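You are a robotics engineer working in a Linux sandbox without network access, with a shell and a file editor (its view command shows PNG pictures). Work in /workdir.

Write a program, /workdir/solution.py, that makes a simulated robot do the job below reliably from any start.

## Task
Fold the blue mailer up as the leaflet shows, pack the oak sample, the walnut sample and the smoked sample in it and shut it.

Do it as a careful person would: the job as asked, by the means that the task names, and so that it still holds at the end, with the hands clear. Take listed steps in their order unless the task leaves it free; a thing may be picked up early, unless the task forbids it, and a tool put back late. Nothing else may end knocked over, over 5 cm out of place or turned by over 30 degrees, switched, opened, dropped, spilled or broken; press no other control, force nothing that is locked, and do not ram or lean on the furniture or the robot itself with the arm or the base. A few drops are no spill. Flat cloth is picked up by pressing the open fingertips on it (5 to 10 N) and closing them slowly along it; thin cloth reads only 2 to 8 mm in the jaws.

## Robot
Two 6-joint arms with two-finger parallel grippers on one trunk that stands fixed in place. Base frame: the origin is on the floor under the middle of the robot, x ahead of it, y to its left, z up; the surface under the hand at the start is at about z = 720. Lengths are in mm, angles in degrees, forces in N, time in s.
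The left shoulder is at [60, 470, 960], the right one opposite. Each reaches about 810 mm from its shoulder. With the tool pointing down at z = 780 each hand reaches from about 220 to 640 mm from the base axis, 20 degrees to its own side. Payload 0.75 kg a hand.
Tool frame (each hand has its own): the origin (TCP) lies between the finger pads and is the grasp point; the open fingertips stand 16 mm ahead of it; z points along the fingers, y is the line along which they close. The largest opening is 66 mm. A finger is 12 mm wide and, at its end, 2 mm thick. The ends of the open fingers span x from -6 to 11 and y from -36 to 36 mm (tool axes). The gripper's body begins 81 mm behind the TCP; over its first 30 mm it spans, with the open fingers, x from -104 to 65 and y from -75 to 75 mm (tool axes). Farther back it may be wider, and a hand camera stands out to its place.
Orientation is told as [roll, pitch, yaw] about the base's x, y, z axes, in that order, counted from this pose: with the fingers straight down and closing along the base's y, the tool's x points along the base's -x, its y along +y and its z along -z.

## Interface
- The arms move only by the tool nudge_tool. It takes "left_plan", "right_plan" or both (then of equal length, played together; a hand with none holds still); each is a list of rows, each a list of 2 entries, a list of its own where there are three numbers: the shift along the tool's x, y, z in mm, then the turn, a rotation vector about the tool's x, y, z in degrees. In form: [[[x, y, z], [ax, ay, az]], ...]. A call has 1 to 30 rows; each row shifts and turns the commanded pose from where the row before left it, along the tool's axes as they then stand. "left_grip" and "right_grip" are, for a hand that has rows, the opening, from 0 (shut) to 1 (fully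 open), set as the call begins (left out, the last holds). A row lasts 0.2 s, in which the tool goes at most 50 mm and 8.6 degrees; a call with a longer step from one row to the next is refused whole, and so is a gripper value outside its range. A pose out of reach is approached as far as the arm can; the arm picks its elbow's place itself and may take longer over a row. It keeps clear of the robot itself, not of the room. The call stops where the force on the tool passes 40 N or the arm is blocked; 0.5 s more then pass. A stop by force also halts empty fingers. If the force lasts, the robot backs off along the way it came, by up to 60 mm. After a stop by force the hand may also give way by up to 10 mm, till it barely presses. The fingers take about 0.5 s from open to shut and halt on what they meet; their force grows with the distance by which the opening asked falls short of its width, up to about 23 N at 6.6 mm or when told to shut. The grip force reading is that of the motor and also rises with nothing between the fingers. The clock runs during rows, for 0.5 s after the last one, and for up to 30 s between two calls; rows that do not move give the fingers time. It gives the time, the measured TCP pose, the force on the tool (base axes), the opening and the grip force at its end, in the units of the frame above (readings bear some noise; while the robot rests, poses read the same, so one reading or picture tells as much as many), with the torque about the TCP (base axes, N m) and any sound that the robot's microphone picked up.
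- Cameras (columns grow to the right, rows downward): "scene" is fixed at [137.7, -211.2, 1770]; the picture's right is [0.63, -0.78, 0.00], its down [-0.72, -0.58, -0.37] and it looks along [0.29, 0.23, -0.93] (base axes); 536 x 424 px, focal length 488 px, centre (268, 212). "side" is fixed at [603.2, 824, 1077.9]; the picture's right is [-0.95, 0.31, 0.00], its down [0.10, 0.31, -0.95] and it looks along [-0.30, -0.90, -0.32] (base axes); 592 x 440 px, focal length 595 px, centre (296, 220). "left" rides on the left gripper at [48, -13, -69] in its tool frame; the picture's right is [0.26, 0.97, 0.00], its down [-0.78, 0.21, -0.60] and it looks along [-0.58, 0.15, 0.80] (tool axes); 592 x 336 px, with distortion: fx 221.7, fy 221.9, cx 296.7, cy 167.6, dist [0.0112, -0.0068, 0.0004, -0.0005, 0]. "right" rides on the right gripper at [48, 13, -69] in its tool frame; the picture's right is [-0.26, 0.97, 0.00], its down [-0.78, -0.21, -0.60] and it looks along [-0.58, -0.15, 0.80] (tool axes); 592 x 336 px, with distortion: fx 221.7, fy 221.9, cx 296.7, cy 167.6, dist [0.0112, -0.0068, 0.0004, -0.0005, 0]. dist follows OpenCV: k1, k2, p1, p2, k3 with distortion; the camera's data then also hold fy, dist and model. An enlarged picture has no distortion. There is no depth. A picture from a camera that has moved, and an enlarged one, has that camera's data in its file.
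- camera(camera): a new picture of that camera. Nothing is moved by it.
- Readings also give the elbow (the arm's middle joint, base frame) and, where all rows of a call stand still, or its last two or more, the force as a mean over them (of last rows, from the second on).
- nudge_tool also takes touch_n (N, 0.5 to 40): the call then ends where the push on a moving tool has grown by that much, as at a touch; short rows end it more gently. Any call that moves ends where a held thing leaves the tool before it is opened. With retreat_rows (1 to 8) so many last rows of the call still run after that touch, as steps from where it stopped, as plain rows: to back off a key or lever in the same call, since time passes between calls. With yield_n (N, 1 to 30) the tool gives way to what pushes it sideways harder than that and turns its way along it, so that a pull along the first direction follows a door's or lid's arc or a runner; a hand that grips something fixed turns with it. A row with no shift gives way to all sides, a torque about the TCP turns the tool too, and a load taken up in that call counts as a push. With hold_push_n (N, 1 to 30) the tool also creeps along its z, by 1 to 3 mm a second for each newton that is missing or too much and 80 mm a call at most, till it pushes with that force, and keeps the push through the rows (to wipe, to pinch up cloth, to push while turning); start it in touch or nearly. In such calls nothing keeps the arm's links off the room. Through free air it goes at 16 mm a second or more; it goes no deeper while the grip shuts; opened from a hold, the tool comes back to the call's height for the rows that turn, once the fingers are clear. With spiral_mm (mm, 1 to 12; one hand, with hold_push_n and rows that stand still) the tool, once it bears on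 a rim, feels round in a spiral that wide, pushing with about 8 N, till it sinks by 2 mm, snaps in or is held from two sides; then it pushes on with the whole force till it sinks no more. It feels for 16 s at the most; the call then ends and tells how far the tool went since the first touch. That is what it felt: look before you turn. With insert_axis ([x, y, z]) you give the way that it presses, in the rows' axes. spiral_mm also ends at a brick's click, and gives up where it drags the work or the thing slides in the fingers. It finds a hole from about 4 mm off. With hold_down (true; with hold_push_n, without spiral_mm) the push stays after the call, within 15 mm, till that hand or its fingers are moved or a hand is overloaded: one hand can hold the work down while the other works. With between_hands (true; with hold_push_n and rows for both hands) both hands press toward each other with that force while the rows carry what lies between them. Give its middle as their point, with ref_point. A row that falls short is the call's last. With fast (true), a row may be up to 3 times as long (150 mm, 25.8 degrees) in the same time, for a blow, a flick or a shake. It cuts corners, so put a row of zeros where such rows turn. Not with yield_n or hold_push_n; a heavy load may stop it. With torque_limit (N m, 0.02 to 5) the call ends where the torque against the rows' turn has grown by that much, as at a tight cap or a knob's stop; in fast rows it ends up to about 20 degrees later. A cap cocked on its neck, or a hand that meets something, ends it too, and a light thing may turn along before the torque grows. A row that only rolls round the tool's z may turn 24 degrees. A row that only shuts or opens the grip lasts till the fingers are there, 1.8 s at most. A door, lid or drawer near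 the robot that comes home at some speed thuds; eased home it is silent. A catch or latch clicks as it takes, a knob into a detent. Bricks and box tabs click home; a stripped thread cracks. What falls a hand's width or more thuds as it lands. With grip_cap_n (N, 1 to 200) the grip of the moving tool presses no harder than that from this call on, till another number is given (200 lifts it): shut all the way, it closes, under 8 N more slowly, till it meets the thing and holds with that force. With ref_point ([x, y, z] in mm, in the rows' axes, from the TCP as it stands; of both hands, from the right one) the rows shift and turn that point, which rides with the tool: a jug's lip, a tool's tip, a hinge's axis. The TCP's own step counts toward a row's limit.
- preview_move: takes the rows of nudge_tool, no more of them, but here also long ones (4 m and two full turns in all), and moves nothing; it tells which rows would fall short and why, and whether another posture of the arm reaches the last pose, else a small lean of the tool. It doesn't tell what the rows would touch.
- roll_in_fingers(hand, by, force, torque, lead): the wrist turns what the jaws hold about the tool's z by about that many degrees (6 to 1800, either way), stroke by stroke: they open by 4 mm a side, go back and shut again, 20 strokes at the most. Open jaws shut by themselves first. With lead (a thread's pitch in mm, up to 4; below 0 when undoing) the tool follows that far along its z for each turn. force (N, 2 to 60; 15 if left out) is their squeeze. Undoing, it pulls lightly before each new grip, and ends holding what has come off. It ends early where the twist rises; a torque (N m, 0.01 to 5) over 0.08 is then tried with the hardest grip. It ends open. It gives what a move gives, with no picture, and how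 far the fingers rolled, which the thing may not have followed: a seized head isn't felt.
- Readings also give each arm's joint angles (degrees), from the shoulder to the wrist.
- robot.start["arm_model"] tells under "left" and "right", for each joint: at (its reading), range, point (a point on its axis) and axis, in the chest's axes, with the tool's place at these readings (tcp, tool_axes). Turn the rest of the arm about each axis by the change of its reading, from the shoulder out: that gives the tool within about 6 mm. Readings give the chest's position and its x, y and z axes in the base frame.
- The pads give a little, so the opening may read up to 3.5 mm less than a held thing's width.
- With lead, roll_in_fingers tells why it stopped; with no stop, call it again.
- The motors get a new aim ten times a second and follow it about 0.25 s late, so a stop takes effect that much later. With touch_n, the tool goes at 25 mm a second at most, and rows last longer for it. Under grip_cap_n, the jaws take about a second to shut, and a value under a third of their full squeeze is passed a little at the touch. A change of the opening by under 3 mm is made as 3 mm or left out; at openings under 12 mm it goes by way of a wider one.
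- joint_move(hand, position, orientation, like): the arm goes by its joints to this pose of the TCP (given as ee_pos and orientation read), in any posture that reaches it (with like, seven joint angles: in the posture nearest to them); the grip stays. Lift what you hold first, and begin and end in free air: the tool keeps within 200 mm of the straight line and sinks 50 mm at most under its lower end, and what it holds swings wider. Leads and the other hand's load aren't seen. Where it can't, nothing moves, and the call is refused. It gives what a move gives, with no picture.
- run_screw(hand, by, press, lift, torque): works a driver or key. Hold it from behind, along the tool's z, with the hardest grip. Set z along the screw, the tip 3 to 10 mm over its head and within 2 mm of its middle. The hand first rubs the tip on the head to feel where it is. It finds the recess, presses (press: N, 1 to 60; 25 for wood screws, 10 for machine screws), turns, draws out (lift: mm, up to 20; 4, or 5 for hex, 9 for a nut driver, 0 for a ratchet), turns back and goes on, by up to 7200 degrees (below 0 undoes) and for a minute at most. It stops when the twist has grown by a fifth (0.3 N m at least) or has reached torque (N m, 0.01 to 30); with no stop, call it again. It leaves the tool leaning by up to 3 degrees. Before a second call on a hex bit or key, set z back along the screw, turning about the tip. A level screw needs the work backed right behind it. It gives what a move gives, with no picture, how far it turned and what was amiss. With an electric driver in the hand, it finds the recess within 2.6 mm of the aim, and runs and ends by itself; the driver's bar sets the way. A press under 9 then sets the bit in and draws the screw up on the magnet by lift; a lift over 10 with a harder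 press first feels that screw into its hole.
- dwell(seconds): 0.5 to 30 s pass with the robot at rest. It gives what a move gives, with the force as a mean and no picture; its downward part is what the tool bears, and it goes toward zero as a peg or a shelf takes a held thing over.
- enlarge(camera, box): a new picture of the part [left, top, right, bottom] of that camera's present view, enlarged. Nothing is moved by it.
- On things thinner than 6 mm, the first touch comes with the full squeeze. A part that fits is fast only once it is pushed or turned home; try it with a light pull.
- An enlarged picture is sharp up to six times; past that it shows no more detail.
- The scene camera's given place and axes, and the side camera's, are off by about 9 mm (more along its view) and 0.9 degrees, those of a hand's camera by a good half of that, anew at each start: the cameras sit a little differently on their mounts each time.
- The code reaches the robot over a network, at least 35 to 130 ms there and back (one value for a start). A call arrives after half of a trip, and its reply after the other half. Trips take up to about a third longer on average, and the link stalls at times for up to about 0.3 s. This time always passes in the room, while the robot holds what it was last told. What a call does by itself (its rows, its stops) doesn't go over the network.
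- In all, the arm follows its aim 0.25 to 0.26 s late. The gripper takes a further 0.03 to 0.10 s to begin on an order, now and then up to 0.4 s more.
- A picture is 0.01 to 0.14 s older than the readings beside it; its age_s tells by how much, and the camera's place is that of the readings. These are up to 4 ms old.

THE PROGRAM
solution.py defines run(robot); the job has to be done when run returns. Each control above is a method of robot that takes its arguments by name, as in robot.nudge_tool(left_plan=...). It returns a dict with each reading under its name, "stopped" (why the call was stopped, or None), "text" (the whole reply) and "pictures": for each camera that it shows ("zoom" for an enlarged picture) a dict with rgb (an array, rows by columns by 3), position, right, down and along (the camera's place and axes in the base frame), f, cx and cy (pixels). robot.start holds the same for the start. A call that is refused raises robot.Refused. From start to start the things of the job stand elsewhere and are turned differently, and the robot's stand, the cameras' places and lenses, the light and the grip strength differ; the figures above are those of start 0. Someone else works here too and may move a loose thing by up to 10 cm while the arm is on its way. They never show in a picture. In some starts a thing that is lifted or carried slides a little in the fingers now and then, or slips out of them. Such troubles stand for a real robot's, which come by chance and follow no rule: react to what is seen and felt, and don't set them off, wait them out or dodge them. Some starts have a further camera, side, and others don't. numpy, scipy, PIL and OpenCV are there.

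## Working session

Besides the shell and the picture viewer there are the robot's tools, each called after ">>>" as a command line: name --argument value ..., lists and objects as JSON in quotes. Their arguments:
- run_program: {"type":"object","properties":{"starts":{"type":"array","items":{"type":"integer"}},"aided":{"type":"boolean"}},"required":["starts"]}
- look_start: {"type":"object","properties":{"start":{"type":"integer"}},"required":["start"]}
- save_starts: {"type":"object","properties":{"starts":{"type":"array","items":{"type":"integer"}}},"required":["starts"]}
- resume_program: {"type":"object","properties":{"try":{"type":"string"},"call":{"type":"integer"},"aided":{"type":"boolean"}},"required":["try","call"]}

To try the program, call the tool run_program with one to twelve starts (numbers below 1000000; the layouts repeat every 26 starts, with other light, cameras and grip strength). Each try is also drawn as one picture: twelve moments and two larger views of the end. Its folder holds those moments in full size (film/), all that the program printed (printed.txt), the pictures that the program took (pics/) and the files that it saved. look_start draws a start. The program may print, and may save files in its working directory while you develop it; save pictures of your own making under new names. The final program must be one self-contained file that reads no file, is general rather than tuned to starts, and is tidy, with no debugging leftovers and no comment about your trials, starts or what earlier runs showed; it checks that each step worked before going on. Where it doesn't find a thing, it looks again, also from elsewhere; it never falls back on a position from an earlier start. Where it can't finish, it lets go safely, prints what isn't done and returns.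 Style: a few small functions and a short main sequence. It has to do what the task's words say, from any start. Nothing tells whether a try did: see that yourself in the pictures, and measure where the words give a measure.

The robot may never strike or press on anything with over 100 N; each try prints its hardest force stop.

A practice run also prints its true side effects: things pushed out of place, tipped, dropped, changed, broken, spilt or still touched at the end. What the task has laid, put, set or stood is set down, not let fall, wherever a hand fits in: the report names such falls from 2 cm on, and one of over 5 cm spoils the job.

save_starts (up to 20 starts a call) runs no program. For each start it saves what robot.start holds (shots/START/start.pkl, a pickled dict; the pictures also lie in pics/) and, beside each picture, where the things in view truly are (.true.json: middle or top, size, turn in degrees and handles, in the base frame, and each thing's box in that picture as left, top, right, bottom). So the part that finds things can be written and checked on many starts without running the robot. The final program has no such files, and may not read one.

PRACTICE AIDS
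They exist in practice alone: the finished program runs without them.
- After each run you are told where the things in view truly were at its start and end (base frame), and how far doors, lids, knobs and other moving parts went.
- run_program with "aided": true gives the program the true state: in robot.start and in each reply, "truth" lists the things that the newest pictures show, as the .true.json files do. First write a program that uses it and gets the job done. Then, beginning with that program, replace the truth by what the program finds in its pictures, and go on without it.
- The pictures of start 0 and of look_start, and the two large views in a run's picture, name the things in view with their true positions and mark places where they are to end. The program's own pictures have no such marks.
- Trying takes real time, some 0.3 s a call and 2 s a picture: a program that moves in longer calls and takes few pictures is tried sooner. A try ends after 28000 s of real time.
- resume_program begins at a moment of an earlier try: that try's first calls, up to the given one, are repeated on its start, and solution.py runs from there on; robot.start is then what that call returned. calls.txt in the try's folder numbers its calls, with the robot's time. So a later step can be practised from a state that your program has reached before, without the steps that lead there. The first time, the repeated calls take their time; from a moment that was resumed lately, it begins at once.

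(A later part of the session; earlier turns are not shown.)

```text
truly, at the end (base frame, mm): blue mailer middle [378.0, -6.0, 721.0], turned -94.0 degrees; oak sample middle [384.0, 23.0, 731.0], turned 174.0 degrees; blue mailer inside top [382.0, -6.0, 723.0], turned -94.0 degrees; walnut sample middle [376.0, -33.0, 731.0], turned 175.0 degrees; smoked sample middle [381.0, -5.0, 747.0], turned -5.0 degrees; blue mailer left wall top middle [384.0, 79.0, 782.0], turned to 90.9 degrees (shut 90.0, open 0.0); blue mailer right wall top middle [373.0, -91.0, 783.0], turned to 81.0 degrees (shut 90.0, open 0.0); blue mailer left outer wall middle [384.0, 83.0, 752.0], turned to 89.5 degrees (shut 90.0, open 0.0); blue mailer left front ear middle [355.0, 81.0, 751.0], turned to 89.4 degrees (shut 90.0, open 0.0); blue mailer right outer wall middle [373.0, -94.0, 752.0], turned to 89.6 degrees (shut 90.0, open 0.0); blue mailer left inner wall middle [384.0, 75.0, 753.0], turned to 88.4 degrees (shut 90.0, open 0.0); blue mailer right front ear middle [344.0, -89.0, 751.0], turned to 89.5 degrees (shut 90.0, open 0.0); blue mailer right inner wall middle [373.0, -87.0, 754.0], turned to 98.3 degrees (shut 90.0, open 0.0); blue mailer left lid wing middle [385.0, 70.0, 758.0], turned to 92.7 degrees (shut 90.0, open 0.0); blue mailer right lid wing middle [375.0, -83.0, 758.0], turned to 89.0 degrees (shut 90.0, open 0.0); blue mailer right back ear middle [401.0, -93.0, 750.0], turned to 89.5 degrees (shut 90.0, open 0.0)
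truly, parts that move: blue mailer front wall turns from 90 (shut) to 0 (open) degrees: 0 at the start, 0 to 150.5 on the way, 89.3 at the end; blue mailer right front ear turns from 90 (shut) to 0 (open) degrees: -0 at the start, -35 to 156.1 on the way, 89.5 at the end; blue mailer right outer wall turns from 90 (shut) to 0 (open) degrees: -0 at the start, -0 to 90.4 on the way, 89.6 at the end; blue mailer left inner wall turns from 90 (shut) to 0 (open) degrees: -0 at the start, -0 to 108.5 on the way, 88.4 at the end; blue mailer back wall turns from 90 (shut) to 0 (open) degrees: -0 at the start, -0 to 151.6 on the way, 91.1 at the end; blue mailer right wall top turns from 90 (shut) to 0 (open) degrees: -0 at the start, -0.2 to 98.6 on the way, 81 at the end; blue mailer left wall top turns from 90 (shut) to 0 (open) degrees: -0 at the start, -0.7 to 99.5 on the way, 90.9 at the end; blue mailer left front ear turns from 90 (shut) to 0 (open) degrees: -0 at the start, -35 to 148.5 on the way, 89.4 at the end
The mailer is folded, packed and shut.

start 150: the program ran to its end; ended at 1886 s after 834 calls; force stops 0; side effects: none; picture: runs/072_start150/film.png
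truly, at the start (base frame, mm): blue mailer middle [312.0, -79.0, 721.0], turned -59.0 degrees; oak sample middle [429.0, 235.0, 728.0], turned 4.0 degrees; blue mailer inside top [316.0, -77.0, 723.0], turned -59.0 degrees; walnut sample middle [539.0, 156.0, 728.0], turned -46.0 degrees; smoked sample middle [535.0, -270.0, 728.0], turned -98.0 degrees; blue mailer left back ear middle [327.0, 55.0, 721.0], turned to 0.0 degrees (shut 90.0, open 0.0); blue mailer left lid wing middle [401.0, 90.0, 721.0], turned to 0.0 degrees (shut 90.0, open 0.0); blue mailer left wall top middle [234.0, 53.0, 721.0], turned to -0.0 degrees (shut 90.0, open 0.0); blue mailer left outer wall middle [252.0, 24.0, 721.0], turned to -0.0 degrees (shut 90.0, open 0.0); blue mailer right front ear middle [298.0, -212.0, 721.0], turned to -0.0 degrees (shut 90.0, open 0.0); blue mailer right outer wall middle [373.0, -181.0, 721.0], turned to -0.0 degrees (shut 90.0, open 0.0); blue mailer left inner wall middle [217.0, 81.0, 721.0], turned to -0.0 degrees (shut 90.0, open 0.0); blue mailer front wall middle [242.0, -120.0, 721.0], turned to 0.0 degrees (shut 90.0, open 0.0); blue mailer right wall top middle [391.0, -210.0, 721.0], turned to -0.0 degrees (shut 90.0, open 0.0); blue mailer back wall middle [383.0, -37.0, 721.0], turned to -0.0 degrees (shut 90.0, open 0.0); blue mailer lid middle [452.0, 4.0, 721.0], turned to -0.0 degrees (shut 90.0, open 0.0)
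truly, at the end (base frame, mm): blue mailer middle [374.0, -2.0, 721.0], turned -92.0 degrees; oak sample middle [376.0, 26.0, 731.0], turned -3.0 degrees; blue mailer inside top [378.0, -2.0, 723.0], turned -92.0 degrees; walnut sample middle [370.0, -27.0, 731.0], turned -1.0 degrees; smoked sample middle [370.0, -3.0, 747.0], turned 179.0 degrees; blue mailer left wall top middle [376.0, 83.0, 783.0], turned to 85.9 degrees (shut 90.0, open 0.0); blue mailer right wall top middle [371.0, -87.0, 783.0], turned to 84.6 degrees (shut 90.0, open 0.0); blue mailer left outer wall middle [376.0, 87.0, 752.0], turned to 89.6 degrees (shut 90.0, open 0.0); blue mailer left front ear middle [347.0, 84.0, 751.0], turned to 89.4 degrees (shut 90.0, open 0.0); blue mailer left inner wall middle [376.0, 80.0, 753.0], turned to 93.4 degrees (shut 90.0, open 0.0); blue mailer right outer wall middle [371.0, -90.0, 752.0], turned to 89.6 degrees (shut 90.0, open 0.0); blue mailer left lid wing middle [377.0, 74.0, 758.0], turned to 92.8 degrees (shut 90.0, open 0.0); blue mailer right front ear middle [342.0, -86.0, 751.0], turned to 89.4 degrees (shut 90.0, open 0.0); blue mailer left back ear middle [404.0, 83.0, 750.0], turned to 89.5 degrees (shut 90.0, open 0.0); blue mailer right inner wall middle [371.0, -83.0, 753.0], turned to 94.7 degrees (shut 90.0, open 0.0); blue mailer right lid wing middle [373.0, -79.0, 758.0], turned to 89.0 degrees (shut 90.0, open 0.0)
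truly, parts that move: blue mailer left back ear turns from 90 (shut) to 0 (open) degrees: 0 at the start, -30.5 to 151 on the way, 89.5 at the end; blue mailer left lid wing turns from 90 (shut) to 0 (open) degrees: 0 at the start, 0 to 158.9 on the way, 92.8 at the end; blue mailer left wall top turns from 90 (shut) to 0 (open) degrees: -0 at the start, -0.8 to 97.4 on the way, 85.9 at the end; blue mailer left outer wall turns from 90 (shut) to 0 (open) degrees: -0 at the start, -0.8 to 90.4 on the way, 89.6 at the end; blue mailer right front ear turns from 90 (shut) to 0 (open) degrees: -0 at the start, -30.7 to 142.9 on the way, 89.4 at the end; blue mailer right outer wall turns from 90 (shut) to 0 (open) degrees: -0 at the start, -0 to 90.4 on the way, 89.6 at the end; blue mailer left inner wall turns from 90 (shut) to 0 (open) degrees: -0 at the start, -0 to 107.9 on the way, 93.4 at the end; blue mailer front wall turns from 90 (shut) to 0 (open) degrees: 0 at the start, 0 to 149.4 on the way, 89.3 at the end
stow: the sample is not where it should be
The mailer is folded, packed and shut.

start 151: the program ran to its end; ended at 1910 s after 850 calls; force stops 0; side effects: none; picture: runs/072_start151/film.png
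truly, at the start (base frame, mm): blue mailer middle [361.0, 28.0, 721.0], turned -122.0 degrees; oak sample middle [361.0, 284.0, 728.0], turned -100.0 degrees; blue mailer inside top [365.0, 26.0, 723.0], turned -122.0 degrees; walnut sample middle [520.0, 269.0, 728.0], turned -131.0 degrees; smoked sample middle [474.0, -260.0, 728.0], turned 156.0 degrees; blue mailer left inner wall middle [459.0, 187.0, 721.0], turned to -0.0 degrees (shut 90.0, open 0.0); six-sided core middle [458.0, 535.0, 798.0], turned -90.0 degrees; blue mailer left wall top middle [441.0, 159.0, 721.0], turned to -0.0 degrees (shut 90.0, open 0.0); steel collar middle [373.0, 470.0, 725.0], turned 180.0 degrees; blue mailer left front ear middle [349.0, 162.0, 721.0], turned to -0.0 degrees (shut 90.0, open 0.0); blue mailer left outer wall middle [424.0, 130.0, 721.0], turned to -0.0 degrees (shut 90.0, open 0.0); blue mailer right back ear middle [374.0, -105.0, 721.0], turned to 0.0 degrees (shut 90.0, open 0.0); blue mailer right outer wall middle [299.0, -73.0, 721.0], turned to -0.0 degrees (shut 90.0, open 0.0); blue mailer right wall top middle [281.0, -102.0, 721.0], turned to -0.0 degrees (shut 90.0, open 0.0); blue mailer right inner wall middle [264.0, -130.0, 721.0], turned to -0.0 degrees (shut 90.0, open 0.0); brass wing nut middle [298.0, 468.0, 730.0], turned -20.0 degrees
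truly, at the end (base frame, mm): blue mailer middle [378.0, 2.0, 721.0], turned -92.0 degrees; oak sample middle [382.0, 32.0, 731.0], turned 176.0 degrees; blue mailer inside top [382.0, 1.0, 723.0], turned -92.0 degrees; walnut sample middle [377.0, -24.0, 731.0], turned -1.0 degrees; smoked sample middle [381.0, 2.0, 747.0], turned 178.0 degrees; blue mailer left wall top middle [382.0, 87.0, 782.0], turned to 94.3 degrees (shut 90.0, open 0.0); blue mailer right wall top middle [375.0, -84.0, 783.0], turned to 82.3 degrees (shut 90.0, open 0.0); blue mailer left outer wall middle [382.0, 90.0, 752.0], turned to 89.6 degrees (shut 90.0, open 0.0); blue mailer right outer wall middle [375.0, -87.0, 752.0], turned to 89.6 degrees (shut 90.0, open 0.0); blue mailer left front ear middle [353.0, 88.0, 751.0], turned to 89.4 degrees (shut 90.0, open 0.0); blue mailer left lid wing middle [383.0, 79.0, 758.0], turned to 89.4 degrees (shut 90.0, open 0.0); blue mailer left inner wall middle [382.0, 83.0, 752.0], turned to 85.0 degrees (shut 90.0, open 0.0); blue mailer right front ear middle [345.0, -82.0, 751.0], turned to 89.4 degrees (shut 90.0, open 0.0); blue mailer right inner wall middle [375.0, -80.0, 754.0], turned to 97.0 degrees (shut 90.0, open 0.0); blue mailer right back ear middle [403.0, -85.0, 750.0], turned to 89.5 degrees (shut 90.0, open 0.0); blue mailer right lid wing middle [376.0, -74.0, 758.0], turned to 94.1 degrees (shut 90.0, open 0.0)
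truly, parts that move: blue mailer left inner wall turns from 90 (shut) to 0 (open) degrees: -0 at the start, -0.1 to 109.7 on the way, 85 at the end; blue mailer left wall top turns from 90 (shut) to 0 (open) degrees: -0 at the start, -0.7 to 98.2 on the way, 94.3 at the end; blue mailer left front ear turns from 90 (shut) to 0 (open) degrees: -0 at the start, -30.4 to 147 on the way, 89.4 at the end; blue mailer left outer wall turns from 90 (shut) to 0 (open) degrees: -0 at the start, -0.6 to 90.4 on the way, 89.6 at the end; blue mailer right back ear turns from 90 (shut) to 0 (open) degrees: 0 at the start, -36.1 to 150.8 on the way, 89.5 at the end; blue mailer right outer wall turns from 90 (shut) to 0 (open) degrees: -0 at the start, -0.1 to 90.4 on the way, 89.6 at the end; blue mailer right wall top turns from 90 (shut) to 0 (open) degrees: -0 at the start, -0.2 to 98.5 on the way, 82.3 at the end; blue mailer right inner wall turns from 90 (shut) to 0 (open) degrees: -0 at the start, -0 to 108.4 on the way, 97 at the end
The mailer is folded, packed and shut.

start 152: the program ran to its end; ended at 1751 s after 734 calls; force stops 0; side effects: none; picture: runs/072_start152/film.png
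truly, at the start (base frame, mm): blue mailer middle [293.0, 79.0, 721.0], turned -87.0 degrees; oak sample middle [427.0, 315.0, 728.0], turned -149.0 degrees; blue mailer inside top [297.0, 79.0, 723.0], turned -87.0 degrees; walnut sample middle [591.0, 309.0, 728.0], turned -54.0 degrees; smoked sample middle [515.0, -269.0, 728.0], turned 107.0 degrees; blue mailer right back ear middle [379.0, -24.0, 721.0], turned to 0.0 degrees (shut 90.0, open 0.0); blue mailer right outer wall middle [299.0, -40.0, 721.0], turned to -0.0 degrees (shut 90.0, open 0.0); blue mailer right wall top middle [300.0, -73.0, 721.0], turned to -0.0 degrees (shut 90.0, open 0.0); blue mailer right inner wall middle [302.0, -106.0, 721.0], turned to -0.0 degrees (shut 90.0, open 0.0); blue mailer left back ear middle [369.0, 190.0, 721.0], turned to 0.0 degrees (shut 90.0, open 0.0); blue mailer left lid wing middle [451.0, 186.0, 721.0], turned to 0.0 degrees (shut 90.0, open 0.0); blue mailer left inner wall middle [285.0, 265.0, 721.0], turned to -0.0 degrees (shut 90.0, open 0.0); blue mailer right lid wing middle [460.0, -12.0, 721.0], turned to 0.0 degrees (shut 90.0, open 0.0); blue mailer left wall top middle [286.0, 232.0, 721.0], turned to -0.0 degrees (shut 90.0, open 0.0); blue mailer right front ear middle [218.0, -32.0, 721.0], turned to -0.0 degrees (shut 90.0, open 0.0); blue mailer left outer wall middle [288.0, 198.0, 721.0], turned to -0.0 degrees (shut 90.0, open 0.0)
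truly, at the end (base frame, mm): blue mailer middle [375.0, -1.0, 721.0], turned -92.0 degrees; oak sample middle [380.0, 25.0, 731.0], turned 177.0 degrees; blue mailer inside top [379.0, -1.0, 723.0], turned -92.0 degrees; walnut sample middle [375.0, -28.0, 731.0], turned -4.0 degrees; smoked sample middle [379.0, -3.0, 747.0], turned 177.0 degrees; blue mailer left wall top middle [378.0, 85.0, 783.0], turned to 89.3 degrees (shut 90.0, open 0.0); blue mailer right wall top middle [372.0, -86.0, 783.0], turned to 80.5 degrees (shut 90.0, open 0.0); blue mailer left outer wall middle [378.0, 88.0, 752.0], turned to 89.5 degrees (shut 90.0, open 0.0); blue mailer left front ear middle [349.0, 86.0, 751.0], turned to 89.4 degrees (shut 90.0, open 0.0); blue mailer left inner wall middle [378.0, 81.0, 753.0], turned to 90.0 degrees (shut 90.0, open 0.0); blue mailer right outer wall middle [371.0, -89.0, 752.0], turned to 89.6 degrees (shut 90.0, open 0.0); blue mailer left lid wing middle [379.0, 76.0, 758.0], turned to 90.9 degrees (shut 90.0, open 0.0); blue mailer right front ear middle [342.0, -85.0, 751.0], turned to 89.5 degrees (shut 90.0, open 0.0); blue mailer left back ear middle [406.0, 83.0, 750.0], turned to 89.5 degrees (shut 90.0, open 0.0); blue mailer right inner wall middle [372.0, -82.0, 754.0], turned to 98.7 degrees (shut 90.0, open 0.0); blue mailer right lid wing middle [373.0, -76.0, 758.0], turned to 94.0 degrees (shut 90.0, open 0.0)
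truly, parts that move: blue mailer right back ear turns from 90 (shut) to 0 (open) degrees: 0 at the start, -27.8 to 149.2 on the way, 89.5 at the end; blue mailer right outer wall turns from 90 (shut) to 0 (open) degrees: -0 at the start, -0 to 90.4 on the way, 89.6 at the end; blue mailer right wall top turns from 90 (shut) to 0 (open) degrees: -0 at the start, -0.1 to 98.3 on the way, 80.5 at the end; blue mailer right inner wall turns from 90 (shut) to 0 (open) degrees: -0 at the start, -0 to 109.6 on the way, 98.7 at the end; blue mailer left back ear turns from 90 (shut) to 0 (open) degrees: 0 at the start, -27.8 to 152.6 on the way, 89.5 at the end; blue mailer left lid wing turns from 90 (shut) to 0 (open) degrees: 0 at the start, 0 to 156 on the way, 90.9 at the end; blue mailer left inner wall turns from 90 (shut) to 0 (open) degrees: -0 at the start, -0 to 109.4 on the way, 90 at the end; blue mailer right lid wing turns from 90 (shut) to 0 (open) degrees: 0 at the start, -16.9 to 158.9 on the way, 94 at the end
The mailer is folded, packed and shut.

start 153: the program ran to its end; ended at 1789 s after 790 calls; force stops 0; side effects: none; picture: runs/072_start153/film.png
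truly, at the start (base frame, mm): blue mailer middle [271.0, -57.0, 721.0], turned -98.0 degrees; oak sample middle [397.0, 197.0, 728.0], turned 79.0 degrees; blue mailer inside top [275.0, -58.0, 723.0], turned -98.0 degrees; walnut sample middle [520.0, 133.0, 728.0], turned 56.0 degrees; smoked sample middle [345.0, -311.0, 728.0], turned 122.0 degrees; blue mailer right lid wing middle [418.0, -178.0, 721.0], turned to 0.0 degrees (shut 90.0, open 0.0); blue mailer right back ear middle [336.0, -175.0, 721.0], turned to 0.0 degrees (shut 90.0, open 0.0); blue mailer left inner wall middle [296.0, 127.0, 721.0], turned to -0.0 degrees (shut 90.0, open 0.0); blue mailer left wall top middle [292.0, 94.0, 721.0], turned to -0.0 degrees (shut 90.0, open 0.0); blue mailer right wall top middle [250.0, -209.0, 721.0], turned to -0.0 degrees (shut 90.0, open 0.0); blue mailer right inner wall middle [245.0, -241.0, 721.0], turned to -0.0 degrees (shut 90.0, open 0.0); blue mailer right outer wall middle [255.0, -175.0, 721.0], turned to -0.0 degrees (shut 90.0, open 0.0); blue mailer left outer wall middle [287.0, 61.0, 721.0], turned to -0.0 degrees (shut 90.0, open 0.0); blue mailer lid middle [432.0, -80.0, 721.0], turned to -0.0 degrees (shut 90.0, open 0.0); blue mailer left back ear middle [365.0, 38.0, 721.0], turned to 0.0 degrees (shut 90.0, open 0.0); blue mailer back wall middle [352.0, -69.0, 721.0], turned to -0.0 degrees (shut 90.0, open 0.0)
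truly, at the end (base frame, mm): blue mailer middle [361.0, -1.0, 721.0], turned -93.0 degrees; oak sample middle [364.0, 28.0, 731.0], turned -3.0 degrees; blue mailer inside top [365.0, -1.0, 723.0], turned -93.0 degrees; walnut sample middle [359.0, -27.0, 731.0], turned 177.0 degrees; smoked sample middle [360.0, -3.0, 747.0], turned 178.0 degrees; blue mailer left wall top middle [366.0, 84.0, 782.0], turned to 92.5 degrees (shut 90.0, open 0.0); blue mailer right wall top middle [356.0, -86.0, 783.0], turned to 80.2 degrees (shut 90.0, open 0.0); blue mailer left outer wall middle [366.0, 88.0, 752.0], turned to 89.6 degrees (shut 90.0, open 0.0); blue mailer right outer wall middle [356.0, -89.0, 752.0], turned to 89.6 degrees (shut 90.0, open 0.0); blue mailer left front ear middle [337.0, 86.0, 751.0], turned to 89.4 degrees (shut 90.0, open 0.0); blue mailer left lid wing middle [367.0, 76.0, 758.0], turned to 89.0 degrees (shut 90.0, open 0.0); blue mailer left inner wall middle [366.0, 81.0, 753.0], turned to 86.8 degrees (shut 90.0, open 0.0); blue mailer right inner wall middle [356.0, -82.0, 754.0], turned to 99.0 degrees (shut 90.0, open 0.0); blue mailer right front ear middle [327.0, -84.0, 751.0], turned to 89.5 degrees (shut 90.0, open 0.0); blue mailer right lid wing middle [358.0, -78.0, 758.0], turned to 89.6 degrees (shut 90.0, open 0.0); blue mailer right back ear middle [384.0, -87.0, 750.0], turned to 89.5 degrees (shut 90.0, open 0.0)
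truly, parts that move: blue mailer right lid wing turns from 90 (shut) to 0 (open) degrees: 0 at the start, -18.2 to 153.9 on the way, 89.6 at the end; blue mailer right back ear turns from 90 (shut) to 0 (open) degrees: 0 at the start, -37.7 to 151.8 on the way, 89.5 at the end; blue mailer left inner wall turns from 90 (shut) to 0 (open) degrees: -0 at the start, -0 to 109.5 on the way, 86.8 at the end; blue mailer left wall top turns from 90 (shut) to 0 (open) degrees: -0 at the start, -0.6 to 98.1 on the way, 92.5 at the end; blue mailer right wall top turns from 90 (shut) to 0 (open) degrees: -0 at the start, -0.2 to 98.3 on the way, 80.2 at the end; blue mailer right inner wall turns from 90 (shut) to 0 (open) degrees: -0 at the start, -0 to 111 on the way, 99 at the end; blue mailer right outer wall turns from 90 (shut) to 0 (open) degrees: -0 at the start, -0 to 90.4 on the way, 89.6 at the end; blue mailer left outer wall turns from 90 (shut) to 0 (open) degrees: -0 at the start, -0.7 to 90.4 on the way, 89.6 at the end
The mailer is folded, packed and shut.

start 154: the program ran to its end; ended at 1773 s after 780 calls; force stops 0; side effects: none; picture: runs/072_start154/film.png
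truly, at the start (base frame, mm): blue mailer middle [324.0, 86.0, 721.0], turned -93.0 degrees; oak sample middle [454.0, 368.0, 728.0], turned -174.0 degrees; blue mailer inside top [328.0, 86.0, 723.0], turned -93.0 degrees; walnut sample middle [522.0, 270.0, 728.0], turned 99.0 degrees; smoked sample middle [393.0, -269.0, 728.0], turned -93.0 degrees; blue mailer right outer wall middle [317.0, -33.0, 721.0], turned to -0.0 degrees (shut 90.0, open 0.0); blue mailer right wall top middle [316.0, -67.0, 721.0], turned to -0.0 degrees (shut 90.0, open 0.0); blue mailer right front ear middle [238.0, -17.0, 721.0], turned to -0.0 degrees (shut 90.0, open 0.0); blue mailer right inner wall middle [314.0, -100.0, 721.0], turned to -0.0 degrees (shut 90.0, open 0.0); blue mailer right back ear middle [399.0, -26.0, 721.0], turned to 0.0 degrees (shut 90.0, open 0.0); blue mailer left inner wall middle [334.0, 271.0, 721.0], turned to -0.0 degrees (shut 90.0, open 0.0); blue mailer front wall middle [242.0, 90.0, 721.0], turned to 0.0 degrees (shut 90.0, open 0.0); blue mailer left wall top middle [332.0, 238.0, 721.0], turned to -0.0 degrees (shut 90.0, open 0.0); blue mailer left outer wall middle [330.0, 205.0, 721.0], turned to -0.0 degrees (shut 90.0, open 0.0); blue mailer back wall middle [406.0, 81.0, 721.0], turned to -0.0 degrees (shut 90.0, open 0.0); blue mailer left back ear middle [410.0, 189.0, 721.0], turned to 0.0 degrees (shut 90.0, open 0.0)
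truly, at the end (base frame, mm): blue mailer middle [376.0, -17.0, 721.0], turned -94.0 degrees; oak sample middle [379.0, 11.0, 731.0], turned -9.0 degrees; blue mailer inside top [380.0, -17.0, 723.0], turned -94.0 degrees; walnut sample middle [372.0, -41.0, 731.0], turned -6.0 degrees; smoked sample middle [377.0, -18.0, 747.0], turned -4.0 degrees; blue mailer right wall top middle [370.0, -102.0, 783.0], turned to 84.1 degrees (shut 90.0, open 0.0); blue mailer left wall top middle [382.0, 68.0, 782.0], turned to 92.1 degrees (shut 90.0, open 0.0); blue mailer right outer wall middle [370.0, -105.0, 752.0], turned to 89.6 degrees (shut 90.0, open 0.0); blue mailer right front ear middle [341.0, -100.0, 751.0], turned to 89.4 degrees (shut 90.0, open 0.0); blue mailer right inner wall middle [370.0, -98.0, 754.0], turned to 95.2 degrees (shut 90.0, open 0.0); blue mailer right lid wing middle [372.0, -94.0, 758.0], turned to 89.5 degrees (shut 90.0, open 0.0); blue mailer right back ear middle [398.0, -104.0, 750.0], turned to 89.5 degrees (shut 90.0, open 0.0); blue mailer left outer wall middle [382.0, 71.0, 752.0], turned to 89.5 degrees (shut 90.0, open 0.0); blue mailer left front ear middle [352.0, 70.0, 751.0], turned to 89.4 degrees (shut 90.0, open 0.0); blue mailer left inner wall middle [381.0, 64.0, 753.0], turned to 87.2 degrees (shut 90.0, open 0.0); blue mailer left lid wing middle [382.0, 59.0, 758.0], turned to 92.6 degrees (shut 90.0, open 0.0)
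truly, parts that move: blue mailer right outer wall turns from 90 (shut) to 0 (open) degrees: -0 at the start, -0 to 90.4 on the way, 89.6 at the end; blue mailer right wall top turns from 90 (shut) to 0 (open) degrees: -0 at the start, -0.2 to 98.5 on the way, 84.1 at the end; blue mailer right front ear turns from 90 (shut) to 0 (open) degrees: -0 at the start, -32.1 to 143.6 on the way, 89.4 at the end; blue mailer right inner wall turns from 90 (shut) to 0 (open) degrees: -0 at the start, -0 to 109.7 on the way, 95.2 at the end; blue mailer right back ear turns from 90 (shut) to 0 (open) degrees: 0 at the start, -29.7 to 147.3 on the way, 89.5 at the end; blue mailer left inner wall turns from 90 (shut) to 0 (open) degrees: -0 at the start, -0 to 109.1 on the way, 87.2 at the end; blue mailer front wall turns from 90 (shut) to 0 (open) degrees: 0 at the start, 0 to 149.7 on the way, 89.3 at the end; blue mailer left wall top turns from 90 (shut) to 0 (open) degrees: -0 at the start, -0.7 to 93.8 on the way, 92.1 at the end
The mailer is folded, packed and shut.

start 155: the program ran to its end; ended at 1762 s after 768 calls; force stops 0; side effects: none; picture: runs/072_start155/film.png
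truly, at the start (base frame, mm): blue mailer middle [312.0, -28.0, 721.0], turned -84.0 degrees; oak sample middle [549.0, 376.0, 728.0], turned 162.0 degrees; blue mailer inside top [316.0, -27.0, 723.0], turned -84.0 degrees; walnut sample middle [514.0, 273.0, 728.0], turned 127.0 degrees; smoked sample middle [447.0, -216.0, 728.0], turned -90.0 degrees; blue mailer right outer wall middle [324.0, -146.0, 721.0], turned to -0.0 degrees (shut 90.0, open 0.0); blue mailer right back ear middle [403.0, -126.0, 721.0], turned to 0.0 degrees (shut 90.0, open 0.0); blue mailer right wall top middle [327.0, -180.0, 721.0], turned to -0.0 degrees (shut 90.0, open 0.0); blue mailer back wall middle [393.0, -19.0, 721.0], turned to -0.0 degrees (shut 90.0, open 0.0); blue mailer right front ear middle [242.0, -143.0, 721.0], turned to -0.0 degrees (shut 90.0, open 0.0); blue mailer right inner wall middle [330.0, -212.0, 721.0], turned to -0.0 degrees (shut 90.0, open 0.0); blue mailer front wall middle [230.0, -36.0, 721.0], turned to 0.0 degrees (shut 90.0, open 0.0); blue mailer right lid wing middle [483.0, -110.0, 721.0], turned to 0.0 degrees (shut 90.0, open 0.0); blue mailer lid middle [473.0, -11.0, 721.0], turned to -0.0 degrees (shut 90.0, open 0.0); blue mailer left back ear middle [381.0, 87.0, 721.0], turned to 0.0 degrees (shut 90.0, open 0.0); blue mailer left outer wall middle [300.0, 91.0, 721.0], turned to -0.0 degrees (shut 90.0, open 0.0)
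truly, at the end (base frame, mm): blue mailer middle [371.0, -3.0, 721.0], turned -91.0 degrees; oak sample middle [370.0, 23.0, 731.0], turned 175.0 degrees; blue mailer inside top [375.0, -3.0, 723.0], turned -91.0 degrees; walnut sample middle [371.0, -30.0, 731.0], turned 177.0 degrees; smoked sample middle [369.0, -3.0, 747.0], turned -1.0 degrees; blue mailer left wall top middle [372.0, 82.0, 782.0], turned to 94.8 degrees (shut 90.0, open 0.0); blue mailer right wall top middle [369.0, -88.0, 783.0], turned to 81.4 degrees (shut 90.0, open 0.0); blue mailer left outer wall middle [372.0, 86.0, 752.0], turned to 89.6 degrees (shut 90.0, open 0.0); blue mailer left front ear middle [343.0, 83.0, 751.0], turned to 89.4 degrees (shut 90.0, open 0.0); blue mailer right outer wall middle [369.0, -91.0, 752.0], turned to 89.6 degrees (shut 90.0, open 0.0); blue mailer left inner wall middle [372.0, 78.0, 752.0], turned to 84.5 degrees (shut 90.0, open 0.0); blue mailer left lid wing middle [374.0, 74.0, 758.0], turned to 91.0 degrees (shut 90.0, open 0.0); blue mailer right front ear middle [340.0, -87.0, 751.0], turned to 89.5 degrees (shut 90.0, open 0.0); blue mailer right inner wall middle [369.0, -84.0, 754.0], turned to 97.9 degrees (shut 90.0, open 0.0); blue mailer left back ear middle [401.0, 82.0, 750.0], turned to 89.5 degrees (shut 90.0, open 0.0); blue mailer right lid wing middle [370.0, -80.0, 758.0], turned to 89.0 degrees (shut 90.0, open 0.0)
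truly, parts that move: blue mailer right outer wall turns from 90 (shut) to 0 (open) degrees: -0 at the start, -0 to 90.4 on the way, 89.6 at the end; blue mailer right back ear turns from 90 (shut) to 0 (open) degrees: 0 at the start, -35.5 to 150 on the way, 89.5 at the end; blue mailer right wall top turns from 90 (shut) to 0 (open) degrees: -0 at the start, -0.2 to 98.3 on the way, 81.4 at the end; blue mailer back wall turns from 90 (shut) to 0 (open) degrees: -0 at the start, -0 to 150.3 on the way, 91.1 at the end; blue mailer right front ear turns from 90 (shut) to 0 (open) degrees: -0 at the start, -30.2 to 159.4 on the way, 89.5 at the end; blue mailer right inner wall turns from 90 (shut) to 0 (open) degrees: -0 at the start, -0 to 109.2 on the way, 97.9 at the end; blue mailer front wall turns from 90 (shut) to 0 (open) degrees: 0 at the start, 0 to 149.3 on the way, 89.3 at the end; blue mailer right lid wing turns from 90 (shut) to 0 (open) degrees: 0 at the start, -15.4 to 150.2 on the way, 89 at the end
The mailer is folded, packed and shut.
```

View /workdir/runs/072_start144/film.png

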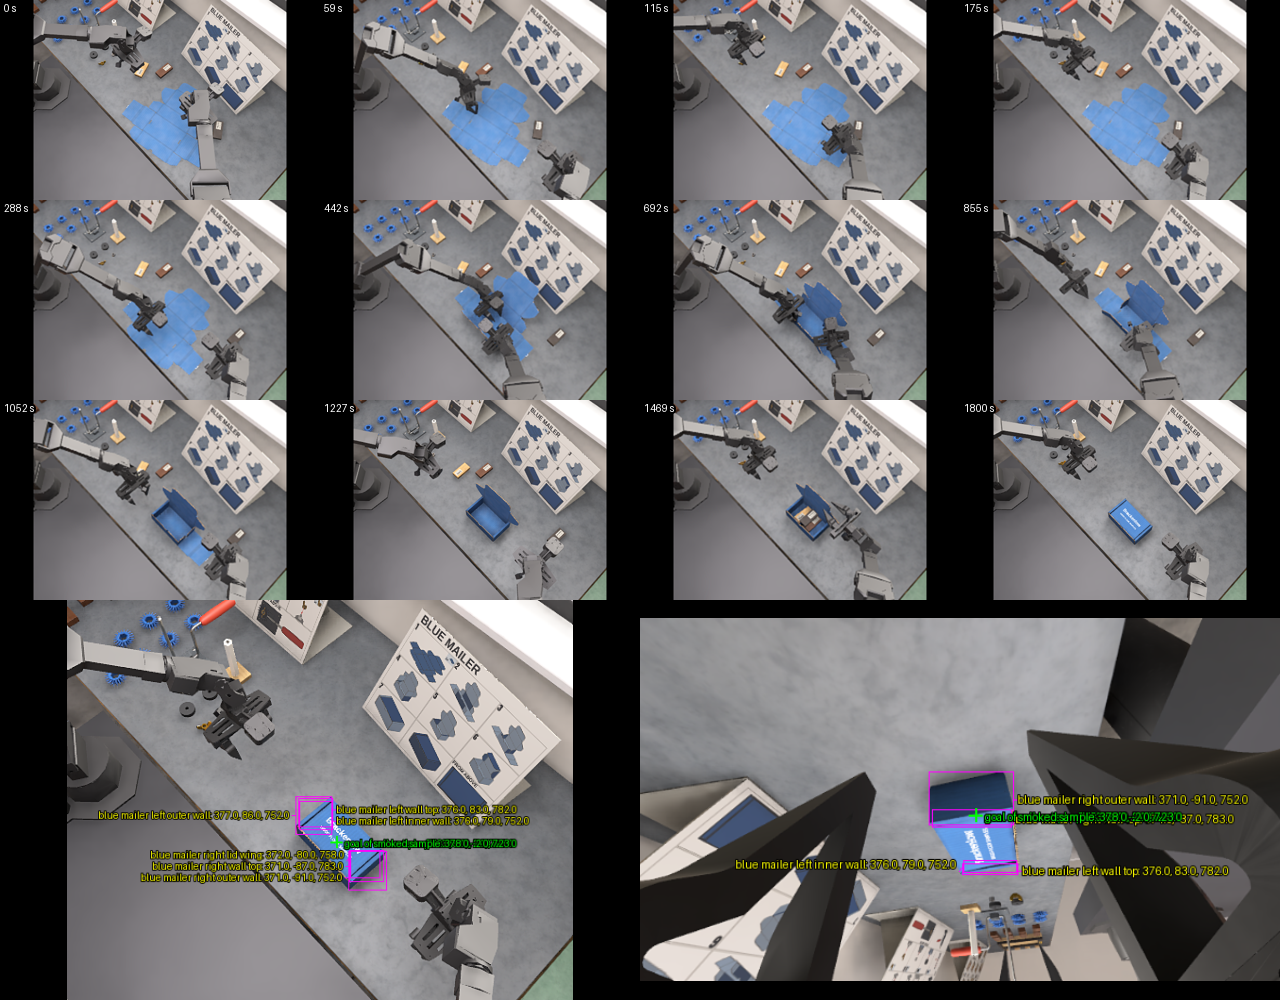

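```bash
cd /workdir; ls runs/072_start144 runs/072_start144/film; grep -n -i -E "left the tool|thud|stop" runs/072_start144/calls.txt | cut -c1-220 | head -20; head -5 runs/072_start144/calls.txt | cut -c1-200
```

```text
runs/072_start144:
calls.txt
film
film.png
pics
printed.txt
solution.py

runs/072_start144/film:
00_0s.png
01_59s.png
02_115s.png
03_175s.png
04_288s.png
05_442s.png
06_692s.png
07_855s.png
08_1052s.png
09_1227s.png
10_1469s.png
11_1800s.png
1 6.7 s nudge_tool
2 11.4 s nudge_tool
3 11.5 s camera
4 18.7 s nudge_tool
5 23.1 s nudge_tool
```

```bash
cd /workdir && awk '$2>1200 && $2<1480' runs/072_start144/calls.txt | awk '{printf "%s:%s:%s ", $1,$2,substr($4,1,1)} END{print ""}'; ls runs/072_start144/pics | grep png | tail -70 | tr '\n' ' '; cat runs/072_start144/printed.txt
```

```text
517:1200.9:n 518:1201.7:n 519:1201.8:c 520:1203.2:n 521:1205.0:n 522:1207.5:n 523:1208.3:n 524:1209.1:n 525:1210.0:n 526:1211.6:n 527:1212.6:n 528:1214.6:n 529:1218.7:n 530:1225.4:n 531:1226.5:n 532:1226.6:c 533:1226.7:c 534:1226.8:c 535:1234.6:n 536:1235.8:n 537:1235.8:c 538:1235.9:e 539:1241.6:n 540:1242.6:n 541:1242.6:c 542:1243.7:n 543:1244.5:n 544:1245.2:n 545:1246.0:n 546:1246.8:n 547:1247.5:n 548:1247.6:c 549:1249.1:n 550:1251.0:n 551:1253.0:n 552:1256.4:n 553:1259.3:n 554:1261.2:n 555:1262.0:n 556:1262.8:n 557:1263.5:n 558:1264.3:n 559:1265.1:n 560:1266.9:n 561:1268.5:n 562:1270.7:n 563:1271.8:n 564:1271.9:c 565:1274.1:n 566:1280.8:n 567:1283.5:n 568:1283.6:c 569:1283.7:c 570:1283.8:c 571:1291.7:n 572:1292.9:n 573:1293.0:c 574:1293.0:e 575:1300.1:n 576:1301.2:n 577:1302.4:n 578:1302.5:c 579:1303.5:n 580:1303.6:c 581:1305.0:n 582:1306.8:n 583:1308.8:n 584:1314.9:n 585:1318.1:n 586:1320.1:n 587:1320.9:n 588:1321.6:n 589:1322.4:n 590:1323.2:n 591:1324.0:n 592:1325.7:n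 593:1327.1:n 594:1329.3:n 595:1330.5:n 596:1330.5:c 597:1333.2:n 598:1339.8:n 599:1342.6:n 600:1342.6:c 601:1342.7:c 602:1342.8:c 603:1350.6:n 604:1352.0:n 605:1352.0:c 606:1352.1:e 607:1359.6:n 608:1360.4:n 609:1361.5:n 610:1361.6:c 611:1362.7:n 612:1363.4:n 613:1364.2:n 614:1365.0:n 615:1365.7:n 616:1366.5:n 617:1366.6:c 618:1368.0:n 619:1369.8:n 620:1372.3:n 621:1373.2:n 622:1374.0:n 623:1375.0:n 624:1377.0:n 625:1378.1:n 626:1380.1:n 627:1386.0:n 628:1392.7:n 629:1393.8:n 630:1393.9:c 631:1394.0:c 632:1394.0:c 633:1402.0:n 634:1403.1:n 635:1403.2:c 636:1403.3:e 637:1410.8:n 638:1411.9:n 639:1413.1:n 640:1413.2:c 641:1414.2:n 642:1415.0:n 643:1416.0:n 644:1416.8:n 645:1417.5:n 646:1418.3:n 647:1418.3:c 648:1419.8:n 649:1421.6:n 650:1423.6:n 651:1429.8:n 652:1432.7:n 653:1434.3:n 654:1435.2:n 655:1436.0:n 656:1436.7:n 657:1437.5:n 658:1438.3:n 659:1440.0:n 660:1442.3:n 661:1444.2:n 662:1445.8:n 663:1445.9:c 664:1448.4:n 665:1453.6:n 666:1453.6:c 667:1453.7:e 668:1456.5:n 669:1463.2:n 670:1466.1:n 671:1468.5:n 672:1469.3:n 673:1471.0:n 674:1477.3:n 
524_right.png 526_zoom.png 553_right.png 555_right.png 558_zoom.png 561_scene.png 562_left.png 563_right.png 566_left.png 567_zoom.png 570_left.png 573_left.png 586_scene.png 587_left.png 588_right.png 591_left.png 592_zoom.png 595_left.png 602_left.png 618_left.png 622_scene.png 623_left.png 624_right.png 627_left.png 628_zoom.png 632_left.png 634_left.png 650_left.png 654_scene.png 655_left.png 656_right.png 659_right.png 660_zoom.png 664_right.png 671_right.png 684_scene.png 685_left.png 686_right.png 689_right.png 690_zoom.png 694_right.png 701_right.png 717_right.png 720_right.png 721_zoom.png 737_right.png 739_right.png 741_zoom.png 751_right.png 752_zoom.png 764_right.png 766_right.png 768_zoom.png 773_right.png 774_zoom.png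 781_left.png 782_zoom.png 794_left.png 796_left.png 798_zoom.png 803_left.png 804_zoom.png 811_right.png 812_zoom.png 822_right.png 824_right.png 826_zoom.png 854_right.png 856_right.png 858_zoom.png stow: the sample is not in the fingers
stow: the sample is not in the fingers
The mailer is folded, packed and shut.
```

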